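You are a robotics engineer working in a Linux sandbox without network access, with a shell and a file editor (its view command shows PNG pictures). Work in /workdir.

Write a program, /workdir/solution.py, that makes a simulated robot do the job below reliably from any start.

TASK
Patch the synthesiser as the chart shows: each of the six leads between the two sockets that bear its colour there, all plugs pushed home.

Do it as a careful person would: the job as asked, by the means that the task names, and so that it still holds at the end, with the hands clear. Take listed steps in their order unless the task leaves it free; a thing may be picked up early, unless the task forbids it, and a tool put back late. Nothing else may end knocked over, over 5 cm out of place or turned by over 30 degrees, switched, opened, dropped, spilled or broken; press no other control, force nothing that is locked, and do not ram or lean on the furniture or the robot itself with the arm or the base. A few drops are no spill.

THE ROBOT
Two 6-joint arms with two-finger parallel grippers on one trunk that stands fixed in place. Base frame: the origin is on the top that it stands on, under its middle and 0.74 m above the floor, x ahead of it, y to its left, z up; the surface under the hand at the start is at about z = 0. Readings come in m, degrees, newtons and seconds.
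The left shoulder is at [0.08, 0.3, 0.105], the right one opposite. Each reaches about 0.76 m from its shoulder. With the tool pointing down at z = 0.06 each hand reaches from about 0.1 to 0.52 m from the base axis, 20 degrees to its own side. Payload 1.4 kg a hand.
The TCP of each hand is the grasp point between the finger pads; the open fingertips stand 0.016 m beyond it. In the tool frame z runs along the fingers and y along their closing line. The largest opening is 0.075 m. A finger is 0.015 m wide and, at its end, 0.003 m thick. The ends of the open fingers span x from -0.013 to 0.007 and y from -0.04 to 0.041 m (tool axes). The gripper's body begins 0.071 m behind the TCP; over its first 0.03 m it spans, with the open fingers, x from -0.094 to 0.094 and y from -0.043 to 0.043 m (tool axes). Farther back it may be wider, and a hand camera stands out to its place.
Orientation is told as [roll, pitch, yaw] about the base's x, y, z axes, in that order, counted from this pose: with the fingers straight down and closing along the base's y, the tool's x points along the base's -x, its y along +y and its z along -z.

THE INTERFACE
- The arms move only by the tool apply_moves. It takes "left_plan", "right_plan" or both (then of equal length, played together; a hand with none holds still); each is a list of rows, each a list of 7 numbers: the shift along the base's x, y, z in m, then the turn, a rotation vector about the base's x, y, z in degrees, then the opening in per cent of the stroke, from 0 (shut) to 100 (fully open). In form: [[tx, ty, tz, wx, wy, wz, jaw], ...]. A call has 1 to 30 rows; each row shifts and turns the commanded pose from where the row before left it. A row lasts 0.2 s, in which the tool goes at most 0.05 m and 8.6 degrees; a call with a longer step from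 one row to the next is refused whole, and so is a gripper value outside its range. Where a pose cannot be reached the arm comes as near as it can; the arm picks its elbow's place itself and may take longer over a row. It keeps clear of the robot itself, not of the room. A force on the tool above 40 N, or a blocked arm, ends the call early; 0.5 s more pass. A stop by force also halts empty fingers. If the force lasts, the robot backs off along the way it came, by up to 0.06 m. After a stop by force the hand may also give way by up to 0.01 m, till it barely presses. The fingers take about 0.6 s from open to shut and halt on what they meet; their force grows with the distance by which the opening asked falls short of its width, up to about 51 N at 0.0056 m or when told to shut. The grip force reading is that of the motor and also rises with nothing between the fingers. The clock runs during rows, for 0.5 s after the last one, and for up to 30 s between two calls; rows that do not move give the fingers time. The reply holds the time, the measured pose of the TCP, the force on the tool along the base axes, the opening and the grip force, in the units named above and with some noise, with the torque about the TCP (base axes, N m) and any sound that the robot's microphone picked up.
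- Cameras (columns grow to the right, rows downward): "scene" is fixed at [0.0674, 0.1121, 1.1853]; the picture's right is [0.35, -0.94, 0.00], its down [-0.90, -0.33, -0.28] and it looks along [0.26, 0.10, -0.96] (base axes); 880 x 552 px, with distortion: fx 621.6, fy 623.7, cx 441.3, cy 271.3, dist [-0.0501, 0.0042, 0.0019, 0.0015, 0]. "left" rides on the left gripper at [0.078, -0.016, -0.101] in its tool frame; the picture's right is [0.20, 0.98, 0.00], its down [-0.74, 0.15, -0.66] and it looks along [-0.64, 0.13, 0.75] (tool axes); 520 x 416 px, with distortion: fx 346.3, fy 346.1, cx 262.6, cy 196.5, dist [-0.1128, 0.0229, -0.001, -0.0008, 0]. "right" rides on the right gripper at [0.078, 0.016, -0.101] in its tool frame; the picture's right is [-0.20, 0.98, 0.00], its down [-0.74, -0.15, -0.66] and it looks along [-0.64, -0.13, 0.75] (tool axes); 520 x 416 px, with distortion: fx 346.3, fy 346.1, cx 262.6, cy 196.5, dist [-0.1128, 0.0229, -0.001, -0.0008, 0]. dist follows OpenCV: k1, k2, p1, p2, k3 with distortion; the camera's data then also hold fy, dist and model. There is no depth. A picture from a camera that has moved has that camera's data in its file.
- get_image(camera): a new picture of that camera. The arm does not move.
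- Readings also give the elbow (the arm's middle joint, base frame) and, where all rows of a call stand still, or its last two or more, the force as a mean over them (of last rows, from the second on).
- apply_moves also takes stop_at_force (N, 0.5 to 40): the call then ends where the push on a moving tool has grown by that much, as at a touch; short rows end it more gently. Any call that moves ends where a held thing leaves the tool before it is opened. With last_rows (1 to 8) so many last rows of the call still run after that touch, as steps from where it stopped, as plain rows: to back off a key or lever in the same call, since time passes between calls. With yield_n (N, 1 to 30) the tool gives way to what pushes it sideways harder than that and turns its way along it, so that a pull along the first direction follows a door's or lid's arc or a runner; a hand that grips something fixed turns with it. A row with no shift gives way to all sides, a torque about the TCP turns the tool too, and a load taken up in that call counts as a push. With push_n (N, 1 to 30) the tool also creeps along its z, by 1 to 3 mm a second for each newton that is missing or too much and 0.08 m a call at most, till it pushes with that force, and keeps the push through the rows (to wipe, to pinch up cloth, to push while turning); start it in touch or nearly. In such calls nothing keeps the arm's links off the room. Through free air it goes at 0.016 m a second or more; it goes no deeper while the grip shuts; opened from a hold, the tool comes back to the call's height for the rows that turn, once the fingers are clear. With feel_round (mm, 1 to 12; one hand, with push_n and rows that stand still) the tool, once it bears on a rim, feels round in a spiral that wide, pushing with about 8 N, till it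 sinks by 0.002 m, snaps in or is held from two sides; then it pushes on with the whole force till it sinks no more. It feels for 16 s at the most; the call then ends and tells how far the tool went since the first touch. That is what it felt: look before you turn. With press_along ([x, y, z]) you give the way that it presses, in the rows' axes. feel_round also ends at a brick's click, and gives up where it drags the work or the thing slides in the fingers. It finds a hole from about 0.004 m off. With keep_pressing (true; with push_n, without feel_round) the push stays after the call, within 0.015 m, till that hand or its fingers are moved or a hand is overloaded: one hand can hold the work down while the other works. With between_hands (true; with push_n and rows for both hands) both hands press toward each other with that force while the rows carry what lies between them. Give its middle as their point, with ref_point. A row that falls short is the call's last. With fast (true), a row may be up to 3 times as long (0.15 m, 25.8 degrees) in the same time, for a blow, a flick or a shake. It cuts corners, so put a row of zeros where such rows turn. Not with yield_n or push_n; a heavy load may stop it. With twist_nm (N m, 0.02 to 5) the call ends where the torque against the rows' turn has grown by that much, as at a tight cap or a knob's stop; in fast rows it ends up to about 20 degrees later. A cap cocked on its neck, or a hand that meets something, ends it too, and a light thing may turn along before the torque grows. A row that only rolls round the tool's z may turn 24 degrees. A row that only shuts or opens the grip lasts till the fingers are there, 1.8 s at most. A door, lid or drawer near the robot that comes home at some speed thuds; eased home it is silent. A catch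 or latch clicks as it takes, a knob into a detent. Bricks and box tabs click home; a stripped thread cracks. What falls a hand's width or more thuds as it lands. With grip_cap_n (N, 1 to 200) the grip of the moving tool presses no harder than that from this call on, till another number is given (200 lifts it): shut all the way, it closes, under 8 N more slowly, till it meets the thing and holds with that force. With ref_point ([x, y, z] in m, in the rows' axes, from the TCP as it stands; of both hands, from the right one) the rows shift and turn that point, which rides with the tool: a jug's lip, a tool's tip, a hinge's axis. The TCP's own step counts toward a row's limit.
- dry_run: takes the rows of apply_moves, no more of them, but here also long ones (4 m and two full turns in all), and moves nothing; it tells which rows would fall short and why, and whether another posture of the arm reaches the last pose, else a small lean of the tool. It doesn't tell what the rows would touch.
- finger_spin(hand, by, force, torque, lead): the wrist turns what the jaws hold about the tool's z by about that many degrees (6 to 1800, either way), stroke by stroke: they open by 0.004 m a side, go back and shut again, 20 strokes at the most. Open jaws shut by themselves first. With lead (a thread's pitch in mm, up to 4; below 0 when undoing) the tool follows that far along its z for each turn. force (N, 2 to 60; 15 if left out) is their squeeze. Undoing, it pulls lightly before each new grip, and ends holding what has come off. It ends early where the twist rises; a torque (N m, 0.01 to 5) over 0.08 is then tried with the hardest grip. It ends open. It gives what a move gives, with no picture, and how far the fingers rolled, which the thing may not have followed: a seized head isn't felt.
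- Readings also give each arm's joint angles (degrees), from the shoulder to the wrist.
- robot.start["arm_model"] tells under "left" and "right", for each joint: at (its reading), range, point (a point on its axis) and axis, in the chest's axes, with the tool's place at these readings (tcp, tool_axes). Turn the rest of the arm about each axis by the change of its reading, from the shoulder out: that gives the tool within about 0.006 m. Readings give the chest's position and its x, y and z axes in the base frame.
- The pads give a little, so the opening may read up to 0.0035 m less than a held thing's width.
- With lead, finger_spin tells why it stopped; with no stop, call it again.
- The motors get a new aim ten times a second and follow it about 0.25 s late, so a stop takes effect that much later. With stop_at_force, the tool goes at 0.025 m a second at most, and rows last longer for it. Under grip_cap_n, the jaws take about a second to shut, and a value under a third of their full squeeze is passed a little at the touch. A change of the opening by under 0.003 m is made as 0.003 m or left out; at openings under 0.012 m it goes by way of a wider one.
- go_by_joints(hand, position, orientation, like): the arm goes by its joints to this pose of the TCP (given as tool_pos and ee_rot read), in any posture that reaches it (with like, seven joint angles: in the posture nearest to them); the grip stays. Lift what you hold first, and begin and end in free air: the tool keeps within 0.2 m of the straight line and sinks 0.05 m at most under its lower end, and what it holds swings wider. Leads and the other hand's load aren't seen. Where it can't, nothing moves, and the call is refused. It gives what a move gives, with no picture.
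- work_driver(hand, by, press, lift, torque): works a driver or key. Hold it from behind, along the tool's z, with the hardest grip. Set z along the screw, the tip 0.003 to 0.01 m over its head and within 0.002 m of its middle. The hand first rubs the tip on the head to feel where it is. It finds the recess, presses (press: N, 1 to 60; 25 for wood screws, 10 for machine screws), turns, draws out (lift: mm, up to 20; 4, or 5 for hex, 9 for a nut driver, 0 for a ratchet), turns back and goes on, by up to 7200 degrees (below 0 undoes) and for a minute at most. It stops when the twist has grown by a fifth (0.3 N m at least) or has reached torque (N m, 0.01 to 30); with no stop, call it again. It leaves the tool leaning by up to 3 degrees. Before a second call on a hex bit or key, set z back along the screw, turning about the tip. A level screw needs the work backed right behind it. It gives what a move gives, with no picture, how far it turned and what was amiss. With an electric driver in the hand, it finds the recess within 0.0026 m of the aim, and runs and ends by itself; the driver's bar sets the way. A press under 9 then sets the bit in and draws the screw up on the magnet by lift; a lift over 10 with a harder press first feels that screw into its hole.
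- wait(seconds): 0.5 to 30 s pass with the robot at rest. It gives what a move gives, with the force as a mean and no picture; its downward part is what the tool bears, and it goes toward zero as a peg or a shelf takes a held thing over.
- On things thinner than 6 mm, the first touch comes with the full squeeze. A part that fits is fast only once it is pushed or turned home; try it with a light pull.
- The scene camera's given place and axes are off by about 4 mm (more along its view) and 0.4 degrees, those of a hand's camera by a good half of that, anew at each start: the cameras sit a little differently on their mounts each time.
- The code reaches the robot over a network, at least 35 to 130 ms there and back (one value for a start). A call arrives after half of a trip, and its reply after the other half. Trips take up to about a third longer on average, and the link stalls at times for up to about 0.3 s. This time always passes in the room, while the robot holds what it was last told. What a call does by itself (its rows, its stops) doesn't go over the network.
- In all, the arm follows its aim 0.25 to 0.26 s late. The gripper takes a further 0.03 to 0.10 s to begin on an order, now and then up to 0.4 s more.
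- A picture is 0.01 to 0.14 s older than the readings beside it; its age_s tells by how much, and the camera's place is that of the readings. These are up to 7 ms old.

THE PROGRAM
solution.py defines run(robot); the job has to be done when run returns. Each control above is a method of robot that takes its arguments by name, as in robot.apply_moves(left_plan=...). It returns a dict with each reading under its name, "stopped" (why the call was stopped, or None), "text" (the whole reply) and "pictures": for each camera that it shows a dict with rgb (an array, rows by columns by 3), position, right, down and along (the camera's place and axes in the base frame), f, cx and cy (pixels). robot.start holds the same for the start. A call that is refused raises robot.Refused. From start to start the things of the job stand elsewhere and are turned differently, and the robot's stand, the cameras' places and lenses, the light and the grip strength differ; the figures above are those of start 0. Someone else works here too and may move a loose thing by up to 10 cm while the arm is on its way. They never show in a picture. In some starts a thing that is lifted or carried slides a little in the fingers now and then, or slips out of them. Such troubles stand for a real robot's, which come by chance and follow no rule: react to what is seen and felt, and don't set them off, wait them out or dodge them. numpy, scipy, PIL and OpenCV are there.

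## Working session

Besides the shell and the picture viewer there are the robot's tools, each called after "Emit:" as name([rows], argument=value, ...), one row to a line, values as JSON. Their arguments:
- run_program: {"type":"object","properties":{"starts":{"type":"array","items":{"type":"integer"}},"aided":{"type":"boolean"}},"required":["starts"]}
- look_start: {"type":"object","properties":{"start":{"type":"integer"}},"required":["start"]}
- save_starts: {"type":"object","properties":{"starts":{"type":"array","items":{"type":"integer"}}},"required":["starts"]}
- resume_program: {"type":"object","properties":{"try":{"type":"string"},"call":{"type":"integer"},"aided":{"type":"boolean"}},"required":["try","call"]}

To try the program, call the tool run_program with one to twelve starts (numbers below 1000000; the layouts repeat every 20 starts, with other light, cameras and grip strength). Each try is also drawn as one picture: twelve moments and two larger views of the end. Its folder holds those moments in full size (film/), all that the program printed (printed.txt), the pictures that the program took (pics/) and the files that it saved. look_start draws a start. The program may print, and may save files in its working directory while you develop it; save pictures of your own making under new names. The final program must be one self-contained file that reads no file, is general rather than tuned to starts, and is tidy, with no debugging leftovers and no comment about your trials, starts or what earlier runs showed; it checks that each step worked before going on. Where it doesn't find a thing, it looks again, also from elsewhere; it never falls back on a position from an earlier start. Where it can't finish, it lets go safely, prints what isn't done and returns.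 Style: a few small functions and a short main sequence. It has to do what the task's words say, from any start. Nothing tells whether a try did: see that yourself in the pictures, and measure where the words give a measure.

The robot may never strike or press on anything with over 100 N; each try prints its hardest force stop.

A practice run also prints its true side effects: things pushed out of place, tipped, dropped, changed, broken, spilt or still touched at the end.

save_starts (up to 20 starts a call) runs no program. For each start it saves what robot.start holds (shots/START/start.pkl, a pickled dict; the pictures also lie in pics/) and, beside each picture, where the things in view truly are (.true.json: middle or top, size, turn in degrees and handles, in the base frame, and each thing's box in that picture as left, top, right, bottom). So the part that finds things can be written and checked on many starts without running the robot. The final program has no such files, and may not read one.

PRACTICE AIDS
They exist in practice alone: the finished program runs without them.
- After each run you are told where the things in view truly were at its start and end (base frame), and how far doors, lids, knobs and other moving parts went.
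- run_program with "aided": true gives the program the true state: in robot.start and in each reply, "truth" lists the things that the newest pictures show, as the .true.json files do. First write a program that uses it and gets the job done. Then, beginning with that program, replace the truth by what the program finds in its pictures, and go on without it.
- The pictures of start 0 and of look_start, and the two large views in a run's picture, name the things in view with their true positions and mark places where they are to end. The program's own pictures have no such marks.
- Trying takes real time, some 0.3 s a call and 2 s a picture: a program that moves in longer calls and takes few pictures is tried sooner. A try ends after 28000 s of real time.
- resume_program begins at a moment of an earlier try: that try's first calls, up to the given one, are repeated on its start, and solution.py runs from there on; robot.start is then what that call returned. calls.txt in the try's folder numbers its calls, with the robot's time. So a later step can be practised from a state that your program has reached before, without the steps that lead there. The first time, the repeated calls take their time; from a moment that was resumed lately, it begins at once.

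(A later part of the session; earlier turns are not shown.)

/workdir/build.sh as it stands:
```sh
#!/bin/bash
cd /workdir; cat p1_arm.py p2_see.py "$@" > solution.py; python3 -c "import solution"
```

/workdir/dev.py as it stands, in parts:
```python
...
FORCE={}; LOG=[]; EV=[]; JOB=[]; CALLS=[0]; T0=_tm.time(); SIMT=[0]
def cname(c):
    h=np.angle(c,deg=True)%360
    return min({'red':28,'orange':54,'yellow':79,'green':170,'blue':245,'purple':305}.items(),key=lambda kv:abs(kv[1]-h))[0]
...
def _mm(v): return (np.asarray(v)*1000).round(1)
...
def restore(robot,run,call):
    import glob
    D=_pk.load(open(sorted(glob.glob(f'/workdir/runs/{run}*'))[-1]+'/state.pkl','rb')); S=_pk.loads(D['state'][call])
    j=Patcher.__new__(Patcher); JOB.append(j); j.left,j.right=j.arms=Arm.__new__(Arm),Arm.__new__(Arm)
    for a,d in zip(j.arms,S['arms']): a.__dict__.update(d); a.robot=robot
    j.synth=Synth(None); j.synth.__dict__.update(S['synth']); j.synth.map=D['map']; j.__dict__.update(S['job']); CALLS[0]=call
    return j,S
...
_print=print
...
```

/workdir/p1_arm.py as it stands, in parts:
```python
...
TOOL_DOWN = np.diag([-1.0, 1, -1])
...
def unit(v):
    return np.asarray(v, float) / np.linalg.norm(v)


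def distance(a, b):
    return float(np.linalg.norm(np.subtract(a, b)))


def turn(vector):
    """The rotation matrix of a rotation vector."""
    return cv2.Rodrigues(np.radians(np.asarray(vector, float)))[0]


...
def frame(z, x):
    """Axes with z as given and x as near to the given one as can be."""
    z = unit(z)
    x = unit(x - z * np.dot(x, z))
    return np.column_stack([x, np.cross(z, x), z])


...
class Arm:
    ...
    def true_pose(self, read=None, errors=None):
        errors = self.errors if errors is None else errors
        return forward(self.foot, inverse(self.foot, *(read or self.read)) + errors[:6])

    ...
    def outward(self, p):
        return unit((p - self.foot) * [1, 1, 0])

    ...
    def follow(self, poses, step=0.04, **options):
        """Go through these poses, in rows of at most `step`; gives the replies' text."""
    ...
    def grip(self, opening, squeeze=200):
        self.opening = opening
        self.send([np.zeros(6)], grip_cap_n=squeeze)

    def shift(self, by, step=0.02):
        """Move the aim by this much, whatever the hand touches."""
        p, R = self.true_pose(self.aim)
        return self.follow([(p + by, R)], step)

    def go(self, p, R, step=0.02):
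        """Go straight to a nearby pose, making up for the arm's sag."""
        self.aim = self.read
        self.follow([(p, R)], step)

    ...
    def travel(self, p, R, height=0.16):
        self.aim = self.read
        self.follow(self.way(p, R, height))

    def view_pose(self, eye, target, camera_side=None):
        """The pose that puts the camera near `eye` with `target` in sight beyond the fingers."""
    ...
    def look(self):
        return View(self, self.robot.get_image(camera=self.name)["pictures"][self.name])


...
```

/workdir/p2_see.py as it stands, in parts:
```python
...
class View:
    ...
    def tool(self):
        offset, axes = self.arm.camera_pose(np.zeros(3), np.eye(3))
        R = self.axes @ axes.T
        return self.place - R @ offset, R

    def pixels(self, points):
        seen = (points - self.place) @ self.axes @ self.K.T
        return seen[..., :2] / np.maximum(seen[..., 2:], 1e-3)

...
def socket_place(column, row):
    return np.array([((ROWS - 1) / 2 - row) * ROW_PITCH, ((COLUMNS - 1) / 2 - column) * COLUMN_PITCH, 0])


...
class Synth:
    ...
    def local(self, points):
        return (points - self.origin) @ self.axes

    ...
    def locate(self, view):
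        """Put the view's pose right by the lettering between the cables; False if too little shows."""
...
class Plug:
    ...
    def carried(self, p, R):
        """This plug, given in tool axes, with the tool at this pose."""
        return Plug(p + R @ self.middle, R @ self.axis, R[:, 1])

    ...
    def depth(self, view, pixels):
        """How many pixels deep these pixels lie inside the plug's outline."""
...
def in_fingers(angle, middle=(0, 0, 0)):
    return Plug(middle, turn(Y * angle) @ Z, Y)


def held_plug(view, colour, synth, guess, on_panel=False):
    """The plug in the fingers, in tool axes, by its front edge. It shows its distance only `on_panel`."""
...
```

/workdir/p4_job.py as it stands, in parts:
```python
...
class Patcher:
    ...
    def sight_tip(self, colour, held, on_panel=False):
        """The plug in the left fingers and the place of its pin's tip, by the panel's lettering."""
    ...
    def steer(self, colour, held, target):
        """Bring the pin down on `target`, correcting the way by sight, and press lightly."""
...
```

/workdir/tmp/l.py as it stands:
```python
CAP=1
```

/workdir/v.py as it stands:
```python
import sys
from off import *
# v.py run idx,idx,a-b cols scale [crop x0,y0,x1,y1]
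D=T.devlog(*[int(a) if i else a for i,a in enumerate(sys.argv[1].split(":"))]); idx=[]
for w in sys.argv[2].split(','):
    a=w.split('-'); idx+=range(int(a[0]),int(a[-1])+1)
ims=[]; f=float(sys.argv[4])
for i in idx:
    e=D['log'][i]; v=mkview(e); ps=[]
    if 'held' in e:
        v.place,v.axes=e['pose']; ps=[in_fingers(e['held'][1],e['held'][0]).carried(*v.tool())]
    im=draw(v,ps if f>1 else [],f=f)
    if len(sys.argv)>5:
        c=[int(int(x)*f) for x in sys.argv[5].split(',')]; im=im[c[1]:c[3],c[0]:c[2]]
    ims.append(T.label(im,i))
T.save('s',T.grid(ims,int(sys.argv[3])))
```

```bash
cd /workdir && cat runs/022_start3/ev.txt | cut -c1-150; python3 v.py 022 0-8 5 2 210,20,340,230
```

```text
96/48 c54 v0 held_plug T1/90/z90 green [-3.4 -0.6 -2.2] a26 m0.77
96/48 c54 v0 pin_angle 41 s7 c1.9
101/56 c57 v1 held_plug T0/90/z67 green [-3.4 -0.7 -2.2] a26 m0.78
101/56 c57 v1 pin_angle 29 s25 c0.9
102/59 c59 v2 held_plug T1/90/z56 green [-3.4 -0.7 -2.2] a26 m0.79
102/59 c59 v2 pin_angle 29 s24 c0.8
103/62 c61 v3 held_plug T1/91/z62 green [-3.5 -0.6 -2.3] a26 m0.78
103/62 c61 v3 pin_angle 29 s29 c1.2
108/71 c64 v4 held_plug T0/58/z91 green [-3.5 -0.6 -2.3] a26 m0.76 tip(2, 2)[ 6.3 10.9 11.4] tilt0 F4.7
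110/77 c66 v5 held_plug T1/58/z86 green [-9.5  0.6  7.7] a26 m0.81 tip(2, 2)[15.8  6.2 -0. ] tilt1 F11.8 PANEL
113/84 c69 v6 held_plug T1/58/z90 green [-9.4  0.6  7.8] a26 m0.80 tip(2, 2)[-0.  1.  4.] tilt1 F0.5
115/88 c71 v7 held_plug T1/58/z90 green [-9.4  0.6  7.8] a26 m0.81 tip(2, 2)[-0.1  0.6  4.2] tilt1 F-2.2
117/94 c73 v8 held_plug T1/58/z83 green [-9.5  0.6  7.7] a26 m0.82 tip(2, 2)[ 1.7  0.1 -2.5] tilt0 F2.3
```

View /workdir/tmp/s.png

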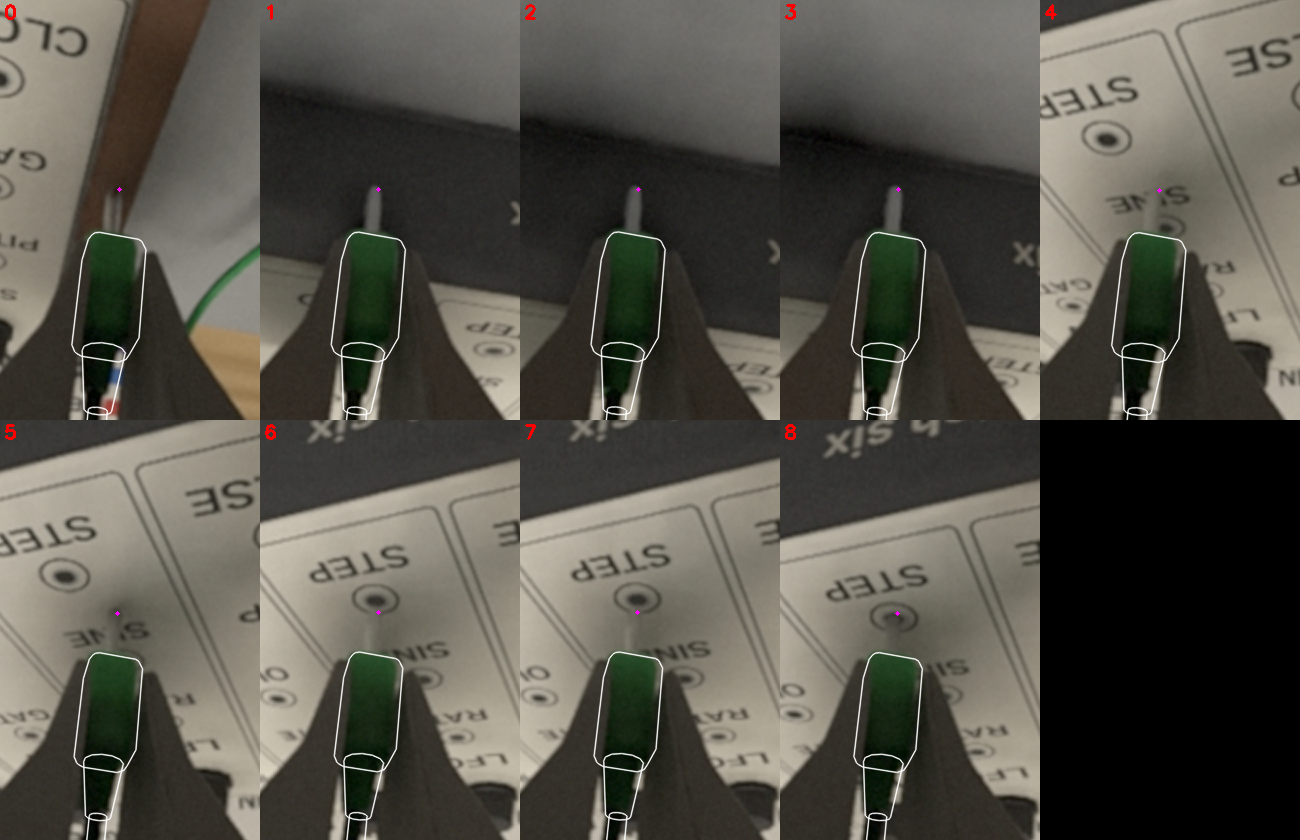

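```bash
cd /workdir
cat > x5.py <<'EOF'
def tt(view,colour):
    P,R=view.tool(); T=[t for t in view.truth if t['name']==cname(colour)+' plug' and distance(t['centre'],P)<0.05]
    return (T[0]['tilt'],T[0]['yaw'],T[0]['centre'],round(float(np.degrees(np.arctan2(R[2,0],-R[2,2]))),1)) if T else None
def _run(robot):
    job,S=restore(robot,'022',67); arm=job.left; colour=S['colour']; s=job.synth
    held=in_fingers(26,S['held'][0])
    def axes(target,angle,swing=0):
        return frame(-Z, turn(Z*swing)@-arm.outward(target)) @ turn(-Y*angle)
    socket=(2,2); target=s.socket(socket)
    for err in (0,-7,7):
        R=axes(target,26+err)
        arm.go(target + Z * 0.008 - R @ held.tip, R)
        held=job.steer(colour,held,target)
        v=arm.look(); s.locate(v); h,m=held_plug(v,colour,s,held); tip=h.carried(*v.tool()).tip
        _print('err',err,'tip',_mm(s.local(tip)-socket_place(*socket)),tt(v,colour),FORCE['left'])
        if tip[2]<target[2]-0.002:
            for k in range(6):
                t=arm.shift(-Z*0.004,0.002); _print('  ',k,_mm(arm.read[0]),FORCE['left'],'snap' in t)
                if 'snap' in t: break
            v=arm.look(); s.locate(v); h,m=held_plug(v,colour,s,held); _print('  after',_mm(h.middle),_mm(s.local(h.carried(*v.tool()).tip)-socket_place(*socket)),tt(v,colour))
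        arm.aim=arm.read; arm.shift(Z*0.04,0.005); _print('  out',_mm(arm.read[0]),FORCE['left'])
        held, tip = job.sight_tip(colour, held)
EOF
./build.sh p3_plan.py p4_job.py dev.py x5.py
```

```text
(no output)
```

Emit:
resume_program(try="022_start3", call=67, aided=true)

```text
start 3: the program ran to its end; ended at 152 s after 35 calls; force stops 0; side effects: patch lead green b is still touched; patch lead green is still touched; picture: runs/023_start3/film.png
truly, at the start (base frame, m): red lead middle [0.469, -0.249, 0.003]; red plug middle [0.36, -0.244, 0.006], turned 97.0 degrees; red plug middle [0.364, -0.279, 0.006], turned 97.0 degrees; yellow lead middle [0.31, 0.45, 0.012]; yellow plug middle [0.203, 0.467, 0.015], turned 90.0 degrees; yellow plug middle [0.203, 0.433, 0.015], turned 90.0 degrees; blue lead middle [0.499, -0.32, 0.003]; blue plug middle [0.391, -0.316, 0.006], turned 97.0 degrees; blue plug middle [0.395, -0.351, 0.006], turned 97.0 degrees; green lead middle [0.31, 0.38, 0.012]; green plug middle [0.203, 0.397, 0.015], turned 90.0 degrees; purple lead middle [0.511, -0.45, 0.003]; purple plug middle [0.419, -0.392, 0.006], turned 67.0 degrees; purple plug middle [0.406, -0.425, 0.006], turned 67.0 degrees; orange lead middle [0.31, -0.08, 0.012]; orange plug middle [0.203, -0.063, 0.015], turned 90.0 degrees
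truly, at the end (base frame, m): red lead middle [0.469, -0.249, 0.003]; red plug middle [0.36, -0.244, 0.006], turned 97.0 degrees; red plug middle [0.364, -0.279, 0.006], turned 97.0 degrees; yellow lead middle [0.31, 0.45, 0.012]; yellow plug middle [0.203, 0.433, 0.015], turned 90.0 degrees; blue lead middle [0.499, -0.32, 0.003]; blue plug middle [0.391, -0.316, 0.006], turned 97.0 degrees; blue plug middle [0.395, -0.351, 0.006], turned 97.0 degrees; green lead middle [0.321, 0.228, 0.104]; green plug middle [0.249, 0.346, 0.023], turned 20.0 degrees; green plug middle [0.278, 0.164, 0.119], turned 58.0 degrees; purple lead middle [0.511, -0.45, 0.003]; purple plug middle [0.419, -0.392, 0.006], turned 67.0 degrees; purple plug middle [0.406, -0.425, 0.006], turned 67.0 degrees; orange lead middle [0.31, -0.08, 0.012]; orange plug middle [0.203, -0.063, 0.015], turned 90.0 degrees
err 0 tip [ 1.4 -0.8 -1. ] (1, 58.0, [0.281, 0.162, 0.085], -25.8) [-0.6, -0.9, 3.6]
  out [276.7 163.4 124.8] [-0.8, 0.2, -1.7]
err -7 tip [ 1.6  0.2 -2.8] (7, 58.0, [0.284, 0.161, 0.083], -19.3) [0.5, -0.1, 4.1]
   0 [279.1 162.   87.8] [-0.7, 0.7, 7.4] False
   1 [279.1 162.5  87. ] [-1.6, 0.4, 11.9] False
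   2 [279.  162.5  86.5] [-0.3, 0.7, 13.4] False
   3 [278.5 162.4  84.3] [-1.5, 1.0, 13.8] False
   4 [278.3 162.2  83.9] [-1.2, 1.0, 15.8] False
   5 [278.3 162.3  83.4] [-2.5, 2.7, 17.8] False
  after [-9.5  0.7  7.7] [ 1.4  0.4 -7. ] (6, 58.0, [0.283, 0.162, 0.079], -20.7)
  out [279.1 161.9  85.6] [-2.6, 2.3, -14.5]
err 7 tip [ 1.6  0.1 -2. ] (8, 58.0, [0.278, 0.164, 0.084], -34.0) [-1.2, -0.4, 7.0]
  out [272.9 165.8 123.9] [-3.6, 1.5, -5.9]
plugged 0 views 15 calls 102 real 131
```

```bash
cd /workdir && cat > x5.py <<'EOF'
def tt(view,colour):
    P,R=view.tool(); T=[t for t in view.truth if t['name']==cname(colour)+' plug' and distance(t['centre'],P)<0.05]
    return (T[0]['tilt'],T[0]['yaw'],T[0]['centre'],round(float(np.degrees(np.arctan2(R[2,0],-R[2,2]))),1)) if T else None
def _run(robot):
    job,S=restore(robot,'022',67); arm=job.left; colour=S['colour']; s=job.synth
    held=in_fingers(26,S['held'][0])
    def axes(target,angle,swing=0):
        return frame(-Z, turn(Z*swing)@-arm.outward(target)) @ turn(-Y*angle)
    socket=(2,2); target=s.socket(socket)
    def st(tag):
        v=arm.look(); s.locate(v); h,m=held_plug(v,colour,s,held); _print(tag,_mm(h.middle),_mm(s.local(h.carried(*v.tool()).tip)-socket_place(*socket)),tt(v,colour),FORCE['left'])
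    for err in ERRS:
        R=axes(target,26+err)
        arm.go(target + Z * 0.008 - R @ held.tip, R)
        held=job.steer(colour,held,target+unit(R[:,0]*[1,1,0])*-0.0007)
        z0=arm.read[0][2]; out=[]
        for k in range(9):
            t=arm.shift(-Z*0.004,0.002); out.append(f"{(arm.read[0][2]-z0)*1000:.1f}/{FORCE['left'][2]}{'S' if 'snap' in t else ''}")
            if 'snap' in t or FORCE['left'][2]>24: break
        _print('err',err,' '.join(out)); st('  after')
        arm.aim=arm.read; out=[]
        for k in range(12):
            t=arm.shift(Z*0.008,0.004); out.append(f"{(arm.read[0][2]-z0)*1000:.1f}/{FORCE['left'][2]}")
            if arm.read[0][2]-z0>0.008: break
        _print('  pull',' '.join(out))
        held, tip = job.sight_tip(colour, held)
EOF
echo "ERRS=(0,4,-4)" > tmp/l.py; ./build.sh p3_plan.py p4_job.py dev.py x5.py tmp/l.py
```

```text
(no output)
```

Emit:
resume_program(try="022_start3", call=67, aided=true)

```text
start 3: the program ran to its end; ended at 150 s after 33 calls; force stops 0; side effects: patch lead green b is still touched; patch lead green is still touched; picture: runs/024_start3/film.png
truly, at the start (base frame, m): red lead middle [0.469, -0.249, 0.003]; red plug middle [0.36, -0.244, 0.006], turned 97.0 degrees; red plug middle [0.364, -0.279, 0.006], turned 97.0 degrees; yellow lead middle [0.31, 0.45, 0.012]; yellow plug middle [0.203, 0.467, 0.015], turned 90.0 degrees; yellow plug middle [0.203, 0.433, 0.015], turned 90.0 degrees; blue lead middle [0.499, -0.32, 0.003]; blue plug middle [0.391, -0.316, 0.006], turned 97.0 degrees; blue plug middle [0.395, -0.351, 0.006], turned 97.0 degrees; green lead middle [0.31, 0.38, 0.012]; green plug middle [0.203, 0.397, 0.015], turned 90.0 degrees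; purple lead middle [0.511, -0.45, 0.003]; purple plug middle [0.419, -0.392, 0.006], turned 67.0 degrees; purple plug middle [0.406, -0.425, 0.006], turned 67.0 degrees; orange lead middle [0.31, -0.08, 0.012]; orange plug middle [0.203, -0.063, 0.015], turned 90.0 degrees
truly, at the end (base frame, m): red lead middle [0.469, -0.249, 0.003]; red plug middle [0.36, -0.244, 0.006], turned 97.0 degrees; red plug middle [0.364, -0.279, 0.006], turned 97.0 degrees; yellow lead middle [0.31, 0.45, 0.012]; yellow plug middle [0.203, 0.432, 0.015], turned 90.0 degrees; blue lead middle [0.499, -0.32, 0.003]; blue plug middle [0.391, -0.316, 0.006], turned 97.0 degrees; blue plug middle [0.395, -0.351, 0.006], turned 97.0 degrees; green lead middle [0.326, 0.231, 0.085]; green plug middle [0.247, 0.346, 0.023], turned 26.0 degrees; green plug middle [0.28, 0.163, 0.078], turned 58.0 degrees; purple lead middle [0.511, -0.45, 0.003]; purple plug middle [0.419, -0.392, 0.006], turned 67.0 degrees; purple plug middle [0.406, -0.425, 0.006], turned 67.0 degrees; orange lead middle [0.31, -0.08, 0.012]; orange plug middle [0.203, -0.063, 0.015], turned 90.0 degrees
err 0 -3.0/5.8 -6.5/5.9 -7.3/8.3 -8.1/11.6 -9.2/14.3 -13.3/12.9S
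  after [-9.2  0.5  7.9] [  1.6   0.1 -14.1] (0, 58.0, [0.281, 0.163, 0.072], -26.5) [-3.9, 3.7, 12.9]
  pull -12.9/4.0 -12.7/-2.7 -12.0/-6.9 -4.2/-5.6 9.5/-4.3
^^^^^^^^^^^^^^^
  File "solution.py", line 1268, in _run
    t=arm.shift(-Z*0.004,0.002); out.append(f"{(arm.read[0][2]-z0)*1000:.1f}/{FORCE['left'][2]}{'S' if 'snap' in t else ''}")
  File "solution.py", line 184, in shift
    return self.follow([(p + by, R)], step)
           ~~~~~~~~~~~^^^^^^^^^^^^^^^^^^^^^
  File "solution.py", line 159, in follow
    raise Trouble(f"the {self.name} hand cannot reach {np.round(pose[0], 3)}")
<run_path>.Trouble: the left hand cannot reach [0.269 0.163 0.043]

plugged 0 views 7 calls 100 real 76
```

```bash
cd /workdir && cat runs/024_start3/ev.txt | cut -c1-150; tail -14 runs/024_start3/calls.txt | cut -c1-260; ls runs/024_start3
```

```text
113/5 c69 v0 held_plug T1/58/z90 green [-9.4  0.6  7.8] a26 m0.81 tip(2, 2)[0.3 1.  3.7] tilt1 F-0.8
115/10 c71 v1 held_plug T1/58/z90 green [-9.3  0.6  7.8] a26 m0.81 tip(2, 2)[0.6 0.2 4.5] tilt1 F-1.3
125/26 c78 v1   ! None ['heard: snap']
125/28 c79 v2 held_plug T0/58/z72 green [-9.2  0.5  7.9] a26 m0.81 tip(2, 2)[  1.6   0.1 -14.1] tilt1 F12.9
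132/40 c84 v2   ! None ['heard: pop']
132/42 c85 v3 held_plug T1/58/z94 green [-9.4  0.6  7.8] a26 m0.81 tip(2, 2)[ 2.6 -0.6  7.8] tilt1 F-4.3
133/47 c87 v4 held_plug T3/58/z96 green [-9.3  0.6  7.8] a26 m0.83 tip(2, 2)[-1.7  1.8 10.7] tilt4 F3.2
136/52 c89 v5 held_plug T4/58/z90 green [-9.3  0.6  7.8] a26 m0.83 tip(2, 2)[0.2 0.6 3.9] tilt4 F2.7
138/56 c91 v6 held_plug T4/58/z88 green [-9.3  0.6  7.8] a26 m0.83 tip(2, 2)[1.3 0.  2.5] tilt4 F1.8
87 133.5 s get_image
88 135.5 s apply_moves
89 135.6 s get_image
90 137.5 s apply_moves
91 137.5 s get_image
92 140.0 s apply_moves
93 141.2 s apply_moves
94 142.3 s apply_moves
95 143.5 s apply_moves
96 144.8 s apply_moves
97 146.0 s apply_moves
98 147.1 s apply_moves
99 148.3 s apply_moves
100 149.5 s apply_moves
calls.txt
ev.txt
film
film.png
log.pkl
pics
printed.txt
solution.py
state.pkl
```

```bash
cd /workdir
cat > x5.py <<'EOF'
def tt(view,colour):
    P,R=view.tool(); T=[t for t in view.truth if t['name']==cname(colour)+' plug' and distance(t['centre'],P)<0.05]
    return (T[0]['tilt'],T[0]['yaw'],T[0]['centre'],round(float(np.degrees(np.arctan2(R[2,0],-R[2,2]))),1)) if T else None
def _run(robot):
    job,S=restore(robot,'022',67); arm=job.left; colour=S['colour']; s=job.synth
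    held=in_fingers(26,S['held'][0])
    def axes(target,angle,swing=0):
        return frame(-Z, turn(Z*swing)@-arm.outward(target)) @ turn(-Y*angle)
    socket=(2,2); target=s.socket(socket)
    def st(tag):
        v=arm.look(); s.locate(v); _print(tag,_mm(s.local(v.tool()[0])-socket_place(*socket)),tt(v,colour),FORCE['left'],arm.width)
    def push(n,step=0.004):
        z0=arm.read[0][2]; out=[]
        for k in range(n):
            t=arm.shift(-Z*step,0.002); out.append(f"{(arm.read[0][2]-z0)*1000:.1f}/{FORCE['left'][2]}{'S' if 'snap' in t else ''}")
            if 'snap' in t or FORCE['left'][2]>22: break
        _print('push',' '.join(out))
    R=axes(target,26+ERR)
    arm.go(target + Z * 0.008 - R @ held.tip, R)
    held=job.steer(colour,held,target+unit(R[:,0]*[1,1,0])*-0.0007)
    push(4); st('pressed')
    arm.shift(Z*(arm.read[0][2]-arm.aim[0][2])); st('unloaded')
    arm.grip(0.018); st('open')
    arm.grip(0); st('shut')
    push(7); st('end')
EOF
echo "ERR=-7" > tmp/l.py; ./build.sh p3_plan.py p4_job.py dev.py x5.py tmp/l.py
```

```text
(no output)
```

Emit:
resume_program(try="022_start3", call=67, aided=true)

```text
start 3: the program ran to its end; ended at 140 s after 26 calls; force stops 0; side effects: patch lead green b is still touched; patch lead green is still touched; picture: runs/025_start3/film.png
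truly, at the start (base frame, m): red lead middle [0.469, -0.249, 0.003]; red plug middle [0.36, -0.244, 0.006], turned 97.0 degrees; red plug middle [0.364, -0.279, 0.006], turned 97.0 degrees; yellow lead middle [0.31, 0.45, 0.012]; yellow plug middle [0.203, 0.467, 0.015], turned 90.0 degrees; yellow plug middle [0.203, 0.433, 0.015], turned 90.0 degrees; blue lead middle [0.499, -0.32, 0.003]; blue plug middle [0.391, -0.316, 0.006], turned 97.0 degrees; blue plug middle [0.395, -0.351, 0.006], turned 97.0 degrees; green lead middle [0.31, 0.38, 0.012]; green plug middle [0.203, 0.397, 0.015], turned 90.0 degrees; purple lead middle [0.511, -0.45, 0.003]; purple plug middle [0.419, -0.392, 0.006], turned 67.0 degrees; purple plug middle [0.406, -0.425, 0.006], turned 67.0 degrees; orange lead middle [0.31, -0.08, 0.012]; orange plug middle [0.203, -0.063, 0.015], turned 90.0 degrees
truly, at the end (base frame, m): red lead middle [0.469, -0.249, 0.003]; red plug middle [0.36, -0.244, 0.006], turned 97.0 degrees; red plug middle [0.364, -0.279, 0.006], turned 97.0 degrees; yellow lead middle [0.31, 0.45, 0.012]; yellow plug middle [0.203, 0.433, 0.015], turned 90.0 degrees; blue lead middle [0.499, -0.32, 0.003]; blue plug middle [0.391, -0.316, 0.006], turned 97.0 degrees; blue plug middle [0.395, -0.351, 0.006], turned 97.0 degrees; green lead middle [0.328, 0.228, 0.079]; green plug middle [0.247, 0.346, 0.024], turned 29.0 degrees; green plug middle [0.282, 0.162, 0.077], turned 59.0 degrees; purple lead middle [0.511, -0.45, 0.003]; purple plug middle [0.419, -0.392, 0.006], turned 67.0 degrees; purple plug middle [0.406, -0.425, 0.006], turned 67.0 degrees; orange lead middle [0.31, -0.08, 0.012]; orange plug middle [0.203, -0.063, 0.015], turned 90.0 degrees
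push -1.2/8.8 -1.7/6.5 -2.2/11.2 -4.3/13.8
pressed [-6.3  4.4 23.4] (7, 58.0, [0.283, 0.162, 0.079], -19.8) [-2.2, 1.6, 13.8] 0.0109
unloaded [-6.2  4.3 23.5] (7, 58.0, [0.283, 0.161, 0.079], -19.4) [-5.5, 3.4, -1.2] 0.0109
open [-6.   4.2 23.4] (5, 60.0, [0.283, 0.162, 0.079], -19.1) [-1.7, 0.3, 0.7] 0.0178
shut [-5.9  4.2 22.6] (5, 59.0, [0.283, 0.162, 0.079], -18.6) [-0.8, 0.6, 1.1] 0.0109
push -0.2/4.2 -0.5/8.5 -0.5/11.5 -0.7/14.4 -1.5/17.1 -2.5/18.9 -3.5/20.2
end [-6.5  4.5 20.3] (3, 59.0, [0.282, 0.162, 0.077], -20.2) [-3.8, 2.0, 20.2] 0.0109
plugged 0 views 8 calls 93 real 65
```

```bash
cd /workdir && echo "ERR=-13" > tmp/l.py; ./build.sh p3_plan.py p4_job.py dev.py x5.py tmp/l.py
```

```text
(no output)
```

Emit:
resume_program(try="022_start3", call=67, aided=true)

```text
start 3: the program ran to its end; ended at 140 s after 26 calls; force stops 0; side effects: patch synth is still touched; patch lead green is still touched; picture: runs/026_start3/film.png
truly, at the start (base frame, m): red lead middle [0.469, -0.249, 0.003]; red plug middle [0.36, -0.244, 0.006], turned 97.0 degrees; red plug middle [0.364, -0.279, 0.006], turned 97.0 degrees; yellow lead middle [0.31, 0.45, 0.012]; yellow plug middle [0.203, 0.467, 0.015], turned 90.0 degrees; yellow plug middle [0.203, 0.433, 0.015], turned 90.0 degrees; blue lead middle [0.499, -0.32, 0.003]; blue plug middle [0.391, -0.316, 0.006], turned 97.0 degrees; blue plug middle [0.395, -0.351, 0.006], turned 97.0 degrees; green lead middle [0.31, 0.38, 0.012]; green plug middle [0.203, 0.397, 0.015], turned 90.0 degrees; purple lead middle [0.511, -0.45, 0.003]; purple plug middle [0.419, -0.392, 0.006], turned 67.0 degrees; purple plug middle [0.406, -0.425, 0.006], turned 67.0 degrees; orange lead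 middle [0.31, -0.08, 0.012]; orange plug middle [0.203, -0.063, 0.015], turned 90.0 degrees
truly, at the end (base frame, m): red lead middle [0.469, -0.249, 0.003]; red plug middle [0.36, -0.244, 0.006], turned 97.0 degrees; red plug middle [0.364, -0.279, 0.006], turned 97.0 degrees; yellow lead middle [0.31, 0.45, 0.012]; yellow plug middle [0.203, 0.432, 0.015], turned 90.0 degrees; blue lead middle [0.499, -0.32, 0.003]; blue plug middle [0.391, -0.316, 0.006], turned 97.0 degrees; blue plug middle [0.395, -0.351, 0.006], turned 97.0 degrees; green lead middle [0.314, 0.234, 0.064]; green plug middle [0.246, 0.345, 0.023], turned 53.0 degrees; green plug middle [0.226, 0.151, 0.03], turned 110.0 degrees; purple lead middle [0.511, -0.45, 0.003]; purple plug middle [0.419, -0.392, 0.006], turned 67.0 degrees; purple plug middle [0.406, -0.425, 0.006], turned 67.0 degrees; orange lead middle [0.31, -0.08, 0.012]; orange plug middle [0.203, -0.063, 0.015], turned 90.0 degrees
push -1.3/11.6 -1.5/9.7 -1.8/11.3 -2.4/15.4
pressed [-3.7  2.8 27. ] (12, 58.0, [0.285, 0.16, 0.082], -13.9) [-0.6, 1.1, 15.4] 0.0109
unloaded [-3.3  2.6 28.5] (13, 58.0, [0.286, 0.16, 0.083], -13.7) [-5.0, 2.3, -2.0] 0.0109
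open [-3.3  2.6 28.5] (26, 106.0, [0.288, 0.151, 0.084], -13.7) [-0.6, 0.1, 0.0] 0.0178
shut [-3.3  2.6 28.5] None [-0.2, -0.1, 0.0] 0.0
push -6.0/-0.6 -9.7/-0.9 -13.5/2.6 -16.9/3.1 -21.7/1.9 -22.0/4.4 -22.1/7.9
end [-2.9  0.7  7.1] None [2.1, -0.2, 7.9] 0.0
plugged 0 views 8 calls 93 real 57
```

```bash
cd /workdir
cat > x6.py <<'EOF'
def tt(view,colour):
    P,R=view.tool(); T=[t for t in view.truth if t['name']==cname(colour)+' plug' and distance(t['centre'],P)<0.05]
    return (T[0]['tilt'],T[0]['yaw'],T[0]['centre'],round(float(np.degrees(np.arctan2(R[2,0],-R[2,2]))),1)) if T else None
def _run(robot):
    job,S=restore(robot,'022',67); arm=job.left; colour=S['colour']; s=job.synth
    held=in_fingers(26,S['held'][0])
    def axes(target,angle,swing=0):
        return frame(-Z, turn(Z*swing)@-arm.outward(target)) @ turn(-Y*angle)
    socket=(2,2); target=s.socket(socket)
    def st(tag):
        v=arm.look(); s.locate(v); h,m=held_plug(v,colour,s,held); _print(tag,_mm(h.middle),_mm(s.local(h.carried(*v.tool()).tip)-socket_place(*socket)),tt(v,colour),FORCE['left'])
    for ERR in ERRS:
        R=axes(target,26+ERR,SW)
        arm.go(target + Z * 0.008 - R @ held.tip, R)
        held=job.steer(colour,held,target+unit(R[:,0]*[1,1,0])*-0.0007)
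        p,R=arm.true_pose(arm.aim); tip0=p+R@held.tip
        def z(): return held.carried(*arm.true_pose()).tip[2]
        z0=z(); out=[]
        def press(tilt,load):
            R1=turn(R[:,1]*tilt)@R; tip=np.r_[tip0[:2],z()-load]
            t=arm.follow([(tip-R1@held.tip,R1)],0.004); out.append(f"{tilt}:{(z()-z0)*1000:.1f}/{FORCE['left'][2]:.0f}{'S' if 'snap' in t else ''}")
            return 'snap' in t
        done=press(0,0.016) or press(0,0.022)
        way,tilt,best,bt,reach=1,0,z(),0,2
        for _ in range(20):
            if done: break
            tilt+=2*way; done=press(tilt,0.022)
            if z()<best-0.0004: best,bt=z(),tilt
            elif way*(tilt-bt)>=reach: way=-way; reach+=1; tilt=bt
        _print('err',ERR,' '.join(out)); st('end')
        arm.aim=arm.read
        for k in range(8):
            t=arm.shift(Z*0.012,0.004)
            if z()-z0>0.008: break
        held, tip = job.sight_tip(colour, held)
EOF
echo "ERRS=(-7,7,-13);SW=-25" > tmp/l.py; ./build.sh p3_plan.py p4_job.py dev.py x6.py tmp/l.py
```

```text
(no output)
```

Emit:
resume_program(try="022_start3", call=67, aided=true)

```text
start 3: the program ran to its end; ended at 153 s after 43 calls; force stops 0; side effects: patch lead green b is still touched; patch lead green is still touched; picture: runs/027_start3/film.png
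truly, at the start (base frame, m): red lead middle [0.469, -0.249, 0.003]; red plug middle [0.36, -0.244, 0.006], turned 97.0 degrees; red plug middle [0.364, -0.279, 0.006], turned 97.0 degrees; yellow lead middle [0.31, 0.45, 0.012]; yellow plug middle [0.203, 0.467, 0.015], turned 90.0 degrees; yellow plug middle [0.203, 0.433, 0.015], turned 90.0 degrees; blue lead middle [0.499, -0.32, 0.003]; blue plug middle [0.391, -0.316, 0.006], turned 97.0 degrees; blue plug middle [0.395, -0.351, 0.006], turned 97.0 degrees; green lead middle [0.31, 0.38, 0.012]; green plug middle [0.203, 0.397, 0.015], turned 90.0 degrees; purple lead middle [0.511, -0.45, 0.003]; purple plug middle [0.419, -0.392, 0.006], turned 67.0 degrees; purple plug middle [0.406, -0.425, 0.006], turned 67.0 degrees; orange lead middle [0.31, -0.08, 0.012]; orange plug middle [0.203, -0.063, 0.015], turned 90.0 degrees
truly, at the end (base frame, m): red lead middle [0.469, -0.249, 0.003]; red plug middle [0.36, -0.244, 0.006], turned 97.0 degrees; red plug middle [0.364, -0.279, 0.006], turned 97.0 degrees; yellow lead middle [0.31, 0.45, 0.012]; blue lead middle [0.499, -0.32, 0.003]; blue plug middle [0.391, -0.316, 0.006], turned 97.0 degrees; blue plug middle [0.395, -0.351, 0.006], turned 97.0 degrees; green lead middle [0.321, 0.224, 0.084]; green plug middle [0.249, 0.346, 0.024], turned 22.0 degrees; green plug middle [0.284, 0.16, 0.084], turned 32.0 degrees; purple lead middle [0.511, -0.45, 0.003]; purple plug middle [0.419, -0.392, 0.006], turned 67.0 degrees; purple plug middle [0.406, -0.425, 0.006], turned 67.0 degrees; orange lead middle [0.31, -0.08, 0.012]; orange plug middle [0.203, -0.063, 0.015], turned 90.0 degrees; orange plug middle [0.203, -0.098, 0.015], turned 90.0 degrees
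err -7 0:-0.5/14 0:-7.0/12 2:-8.1/13 4:-8.2/16 0:-7.7/19 -2:-7.7/19 4:-8.3/14 6:-8.5/15 8:-8.7/15 10:-8.8/14 4:-9.4/18 2:-11.3/16 0:-15.4/16S
end [-10.5   0.6   7. ] [ -0.2   2.7 -13.5] (1, 33.0, [0.281, 0.163, 0.072], -18.9) [-3.3, 1.9, 16.5]
^^^^^^^
  File "solution.py", line 1277, in _run
    tilt+=2*way; done=press(tilt,0.022)
                      ~~~~~^^^^^^^^^^^^
  File "solution.py", line 1271, in press
    t=arm.follow([(tip-R1@held.tip,R1)],0.004); out.append(f"{tilt}:{(z()-z0)*1000:.1f}/{FORCE['left'][2]:.0f}{'S' if 'snap' in t else ''}")
  File "solution.py", line 159, in follow
    raise Trouble(f"the {self.name} hand cannot reach {np.round(pose[0], 3)}")
<run_path>.Trouble: the left hand cannot reach [0.27  0.171 0.064]

plugged 0 views 8 calls 110 real 81
```

```bash
cd /workdir
cat > x7.py <<'EOF'
def side_look(job,p=np.array([0.27,0.02,0.13])):
    a,b=job.left,job.right
    R=turn(-Y*20)@turn(Z*180)@TOOL_DOWN if 0 else frame(-Z,-X)@turn(-Y*20)
    a.travel(p,R,0.13); a.go(p,R)
    P,R=a.true_pose()
    b.travel(*b.view_pose(P-Y*0.19+Z*0.0,P,None),0.16); v=b.look()
    _print('pads px',v.pixels(P),'x10',v.pixels(P+R[:,0]*0.01),'z10',v.pixels(P+R[:,2]*0.01))
    a.look()
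def _run(robot):
    job,S=restore(robot,'022',67); side_look(job)
EOF
./build.sh p3_plan.py p4_job.py dev.py x7.py
```

```text
(no output)
```

Emit:
resume_program(try="022_start3", call=67, aided=true)

```text
start 3: the program ran to its end; ended at 123 s after 5 calls; force stops 0; side effects: patch lead green b is still touched; patch lead green is still touched; picture: runs/028_start3/film.png
truly, at the start (base frame, m): red lead middle [0.469, -0.249, 0.003]; red plug middle [0.36, -0.244, 0.006], turned 97.0 degrees; red plug middle [0.364, -0.279, 0.006], turned 97.0 degrees; yellow lead middle [0.31, 0.45, 0.012]; yellow plug middle [0.203, 0.467, 0.015], turned 90.0 degrees; yellow plug middle [0.203, 0.433, 0.015], turned 90.0 degrees; blue lead middle [0.499, -0.32, 0.003]; blue plug middle [0.391, -0.316, 0.006], turned 97.0 degrees; blue plug middle [0.395, -0.351, 0.006], turned 97.0 degrees; green lead middle [0.31, 0.38, 0.012]; green plug middle [0.203, 0.397, 0.015], turned 90.0 degrees; purple lead middle [0.511, -0.45, 0.003]; purple plug middle [0.419, -0.392, 0.006], turned 67.0 degrees; purple plug middle [0.406, -0.425, 0.006], turned 67.0 degrees; orange lead middle [0.31, -0.08, 0.012]; orange plug middle [0.203, -0.063, 0.015], turned 90.0 degrees
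truly, at the end (base frame, m): red lead middle [0.469, -0.249, 0.003]; red plug middle [0.36, -0.244, 0.006], turned 97.0 degrees; red plug middle [0.364, -0.279, 0.006], turned 97.0 degrees; yellow lead middle [0.31, 0.45, 0.012]; yellow plug middle [0.203, 0.467, 0.015], turned 90.0 degrees; yellow plug middle [0.203, 0.432, 0.015], turned 90.0 degrees; blue lead middle [0.499, -0.32, 0.003]; blue plug middle [0.391, -0.316, 0.006], turned 97.0 degrees; blue plug middle [0.395, -0.351, 0.006], turned 97.0 degrees; green lead middle [0.319, 0.142, 0.112]; green plug middle [0.283, 0.024, 0.123], turned 91.0 degrees; purple lead middle [0.511, -0.45, 0.003]; purple plug middle [0.419, -0.392, 0.006], turned 67.0 degrees; purple plug middle [0.406, -0.425, 0.006], turned 67.0 degrees; orange lead middle [0.31, -0.08, 0.012]; orange plug middle [0.203, -0.063, 0.015], turned 90.0 degrees
pads px [261.5379 113.7659] x10 [271.8656  96.8885] z10 [245.232  103.2023]
plugged 0 views 2 calls 72 real 19
```

```bash
cd /workdir && python3 v.py 028 0,1 2 1.4
```

```text
(no output)
```

View /workdir/tmp/s.png

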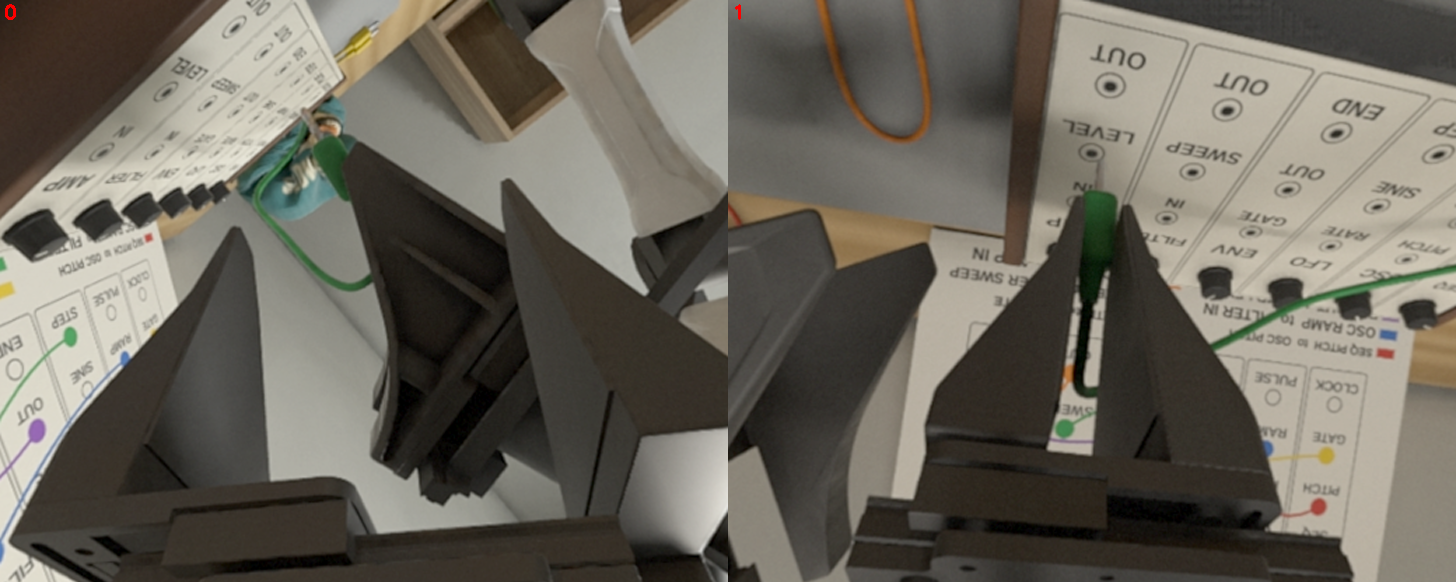

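```bash
cd /workdir && python3 v.py 028 0 1 6 190,60,330,180
```

```text
(no output)
```

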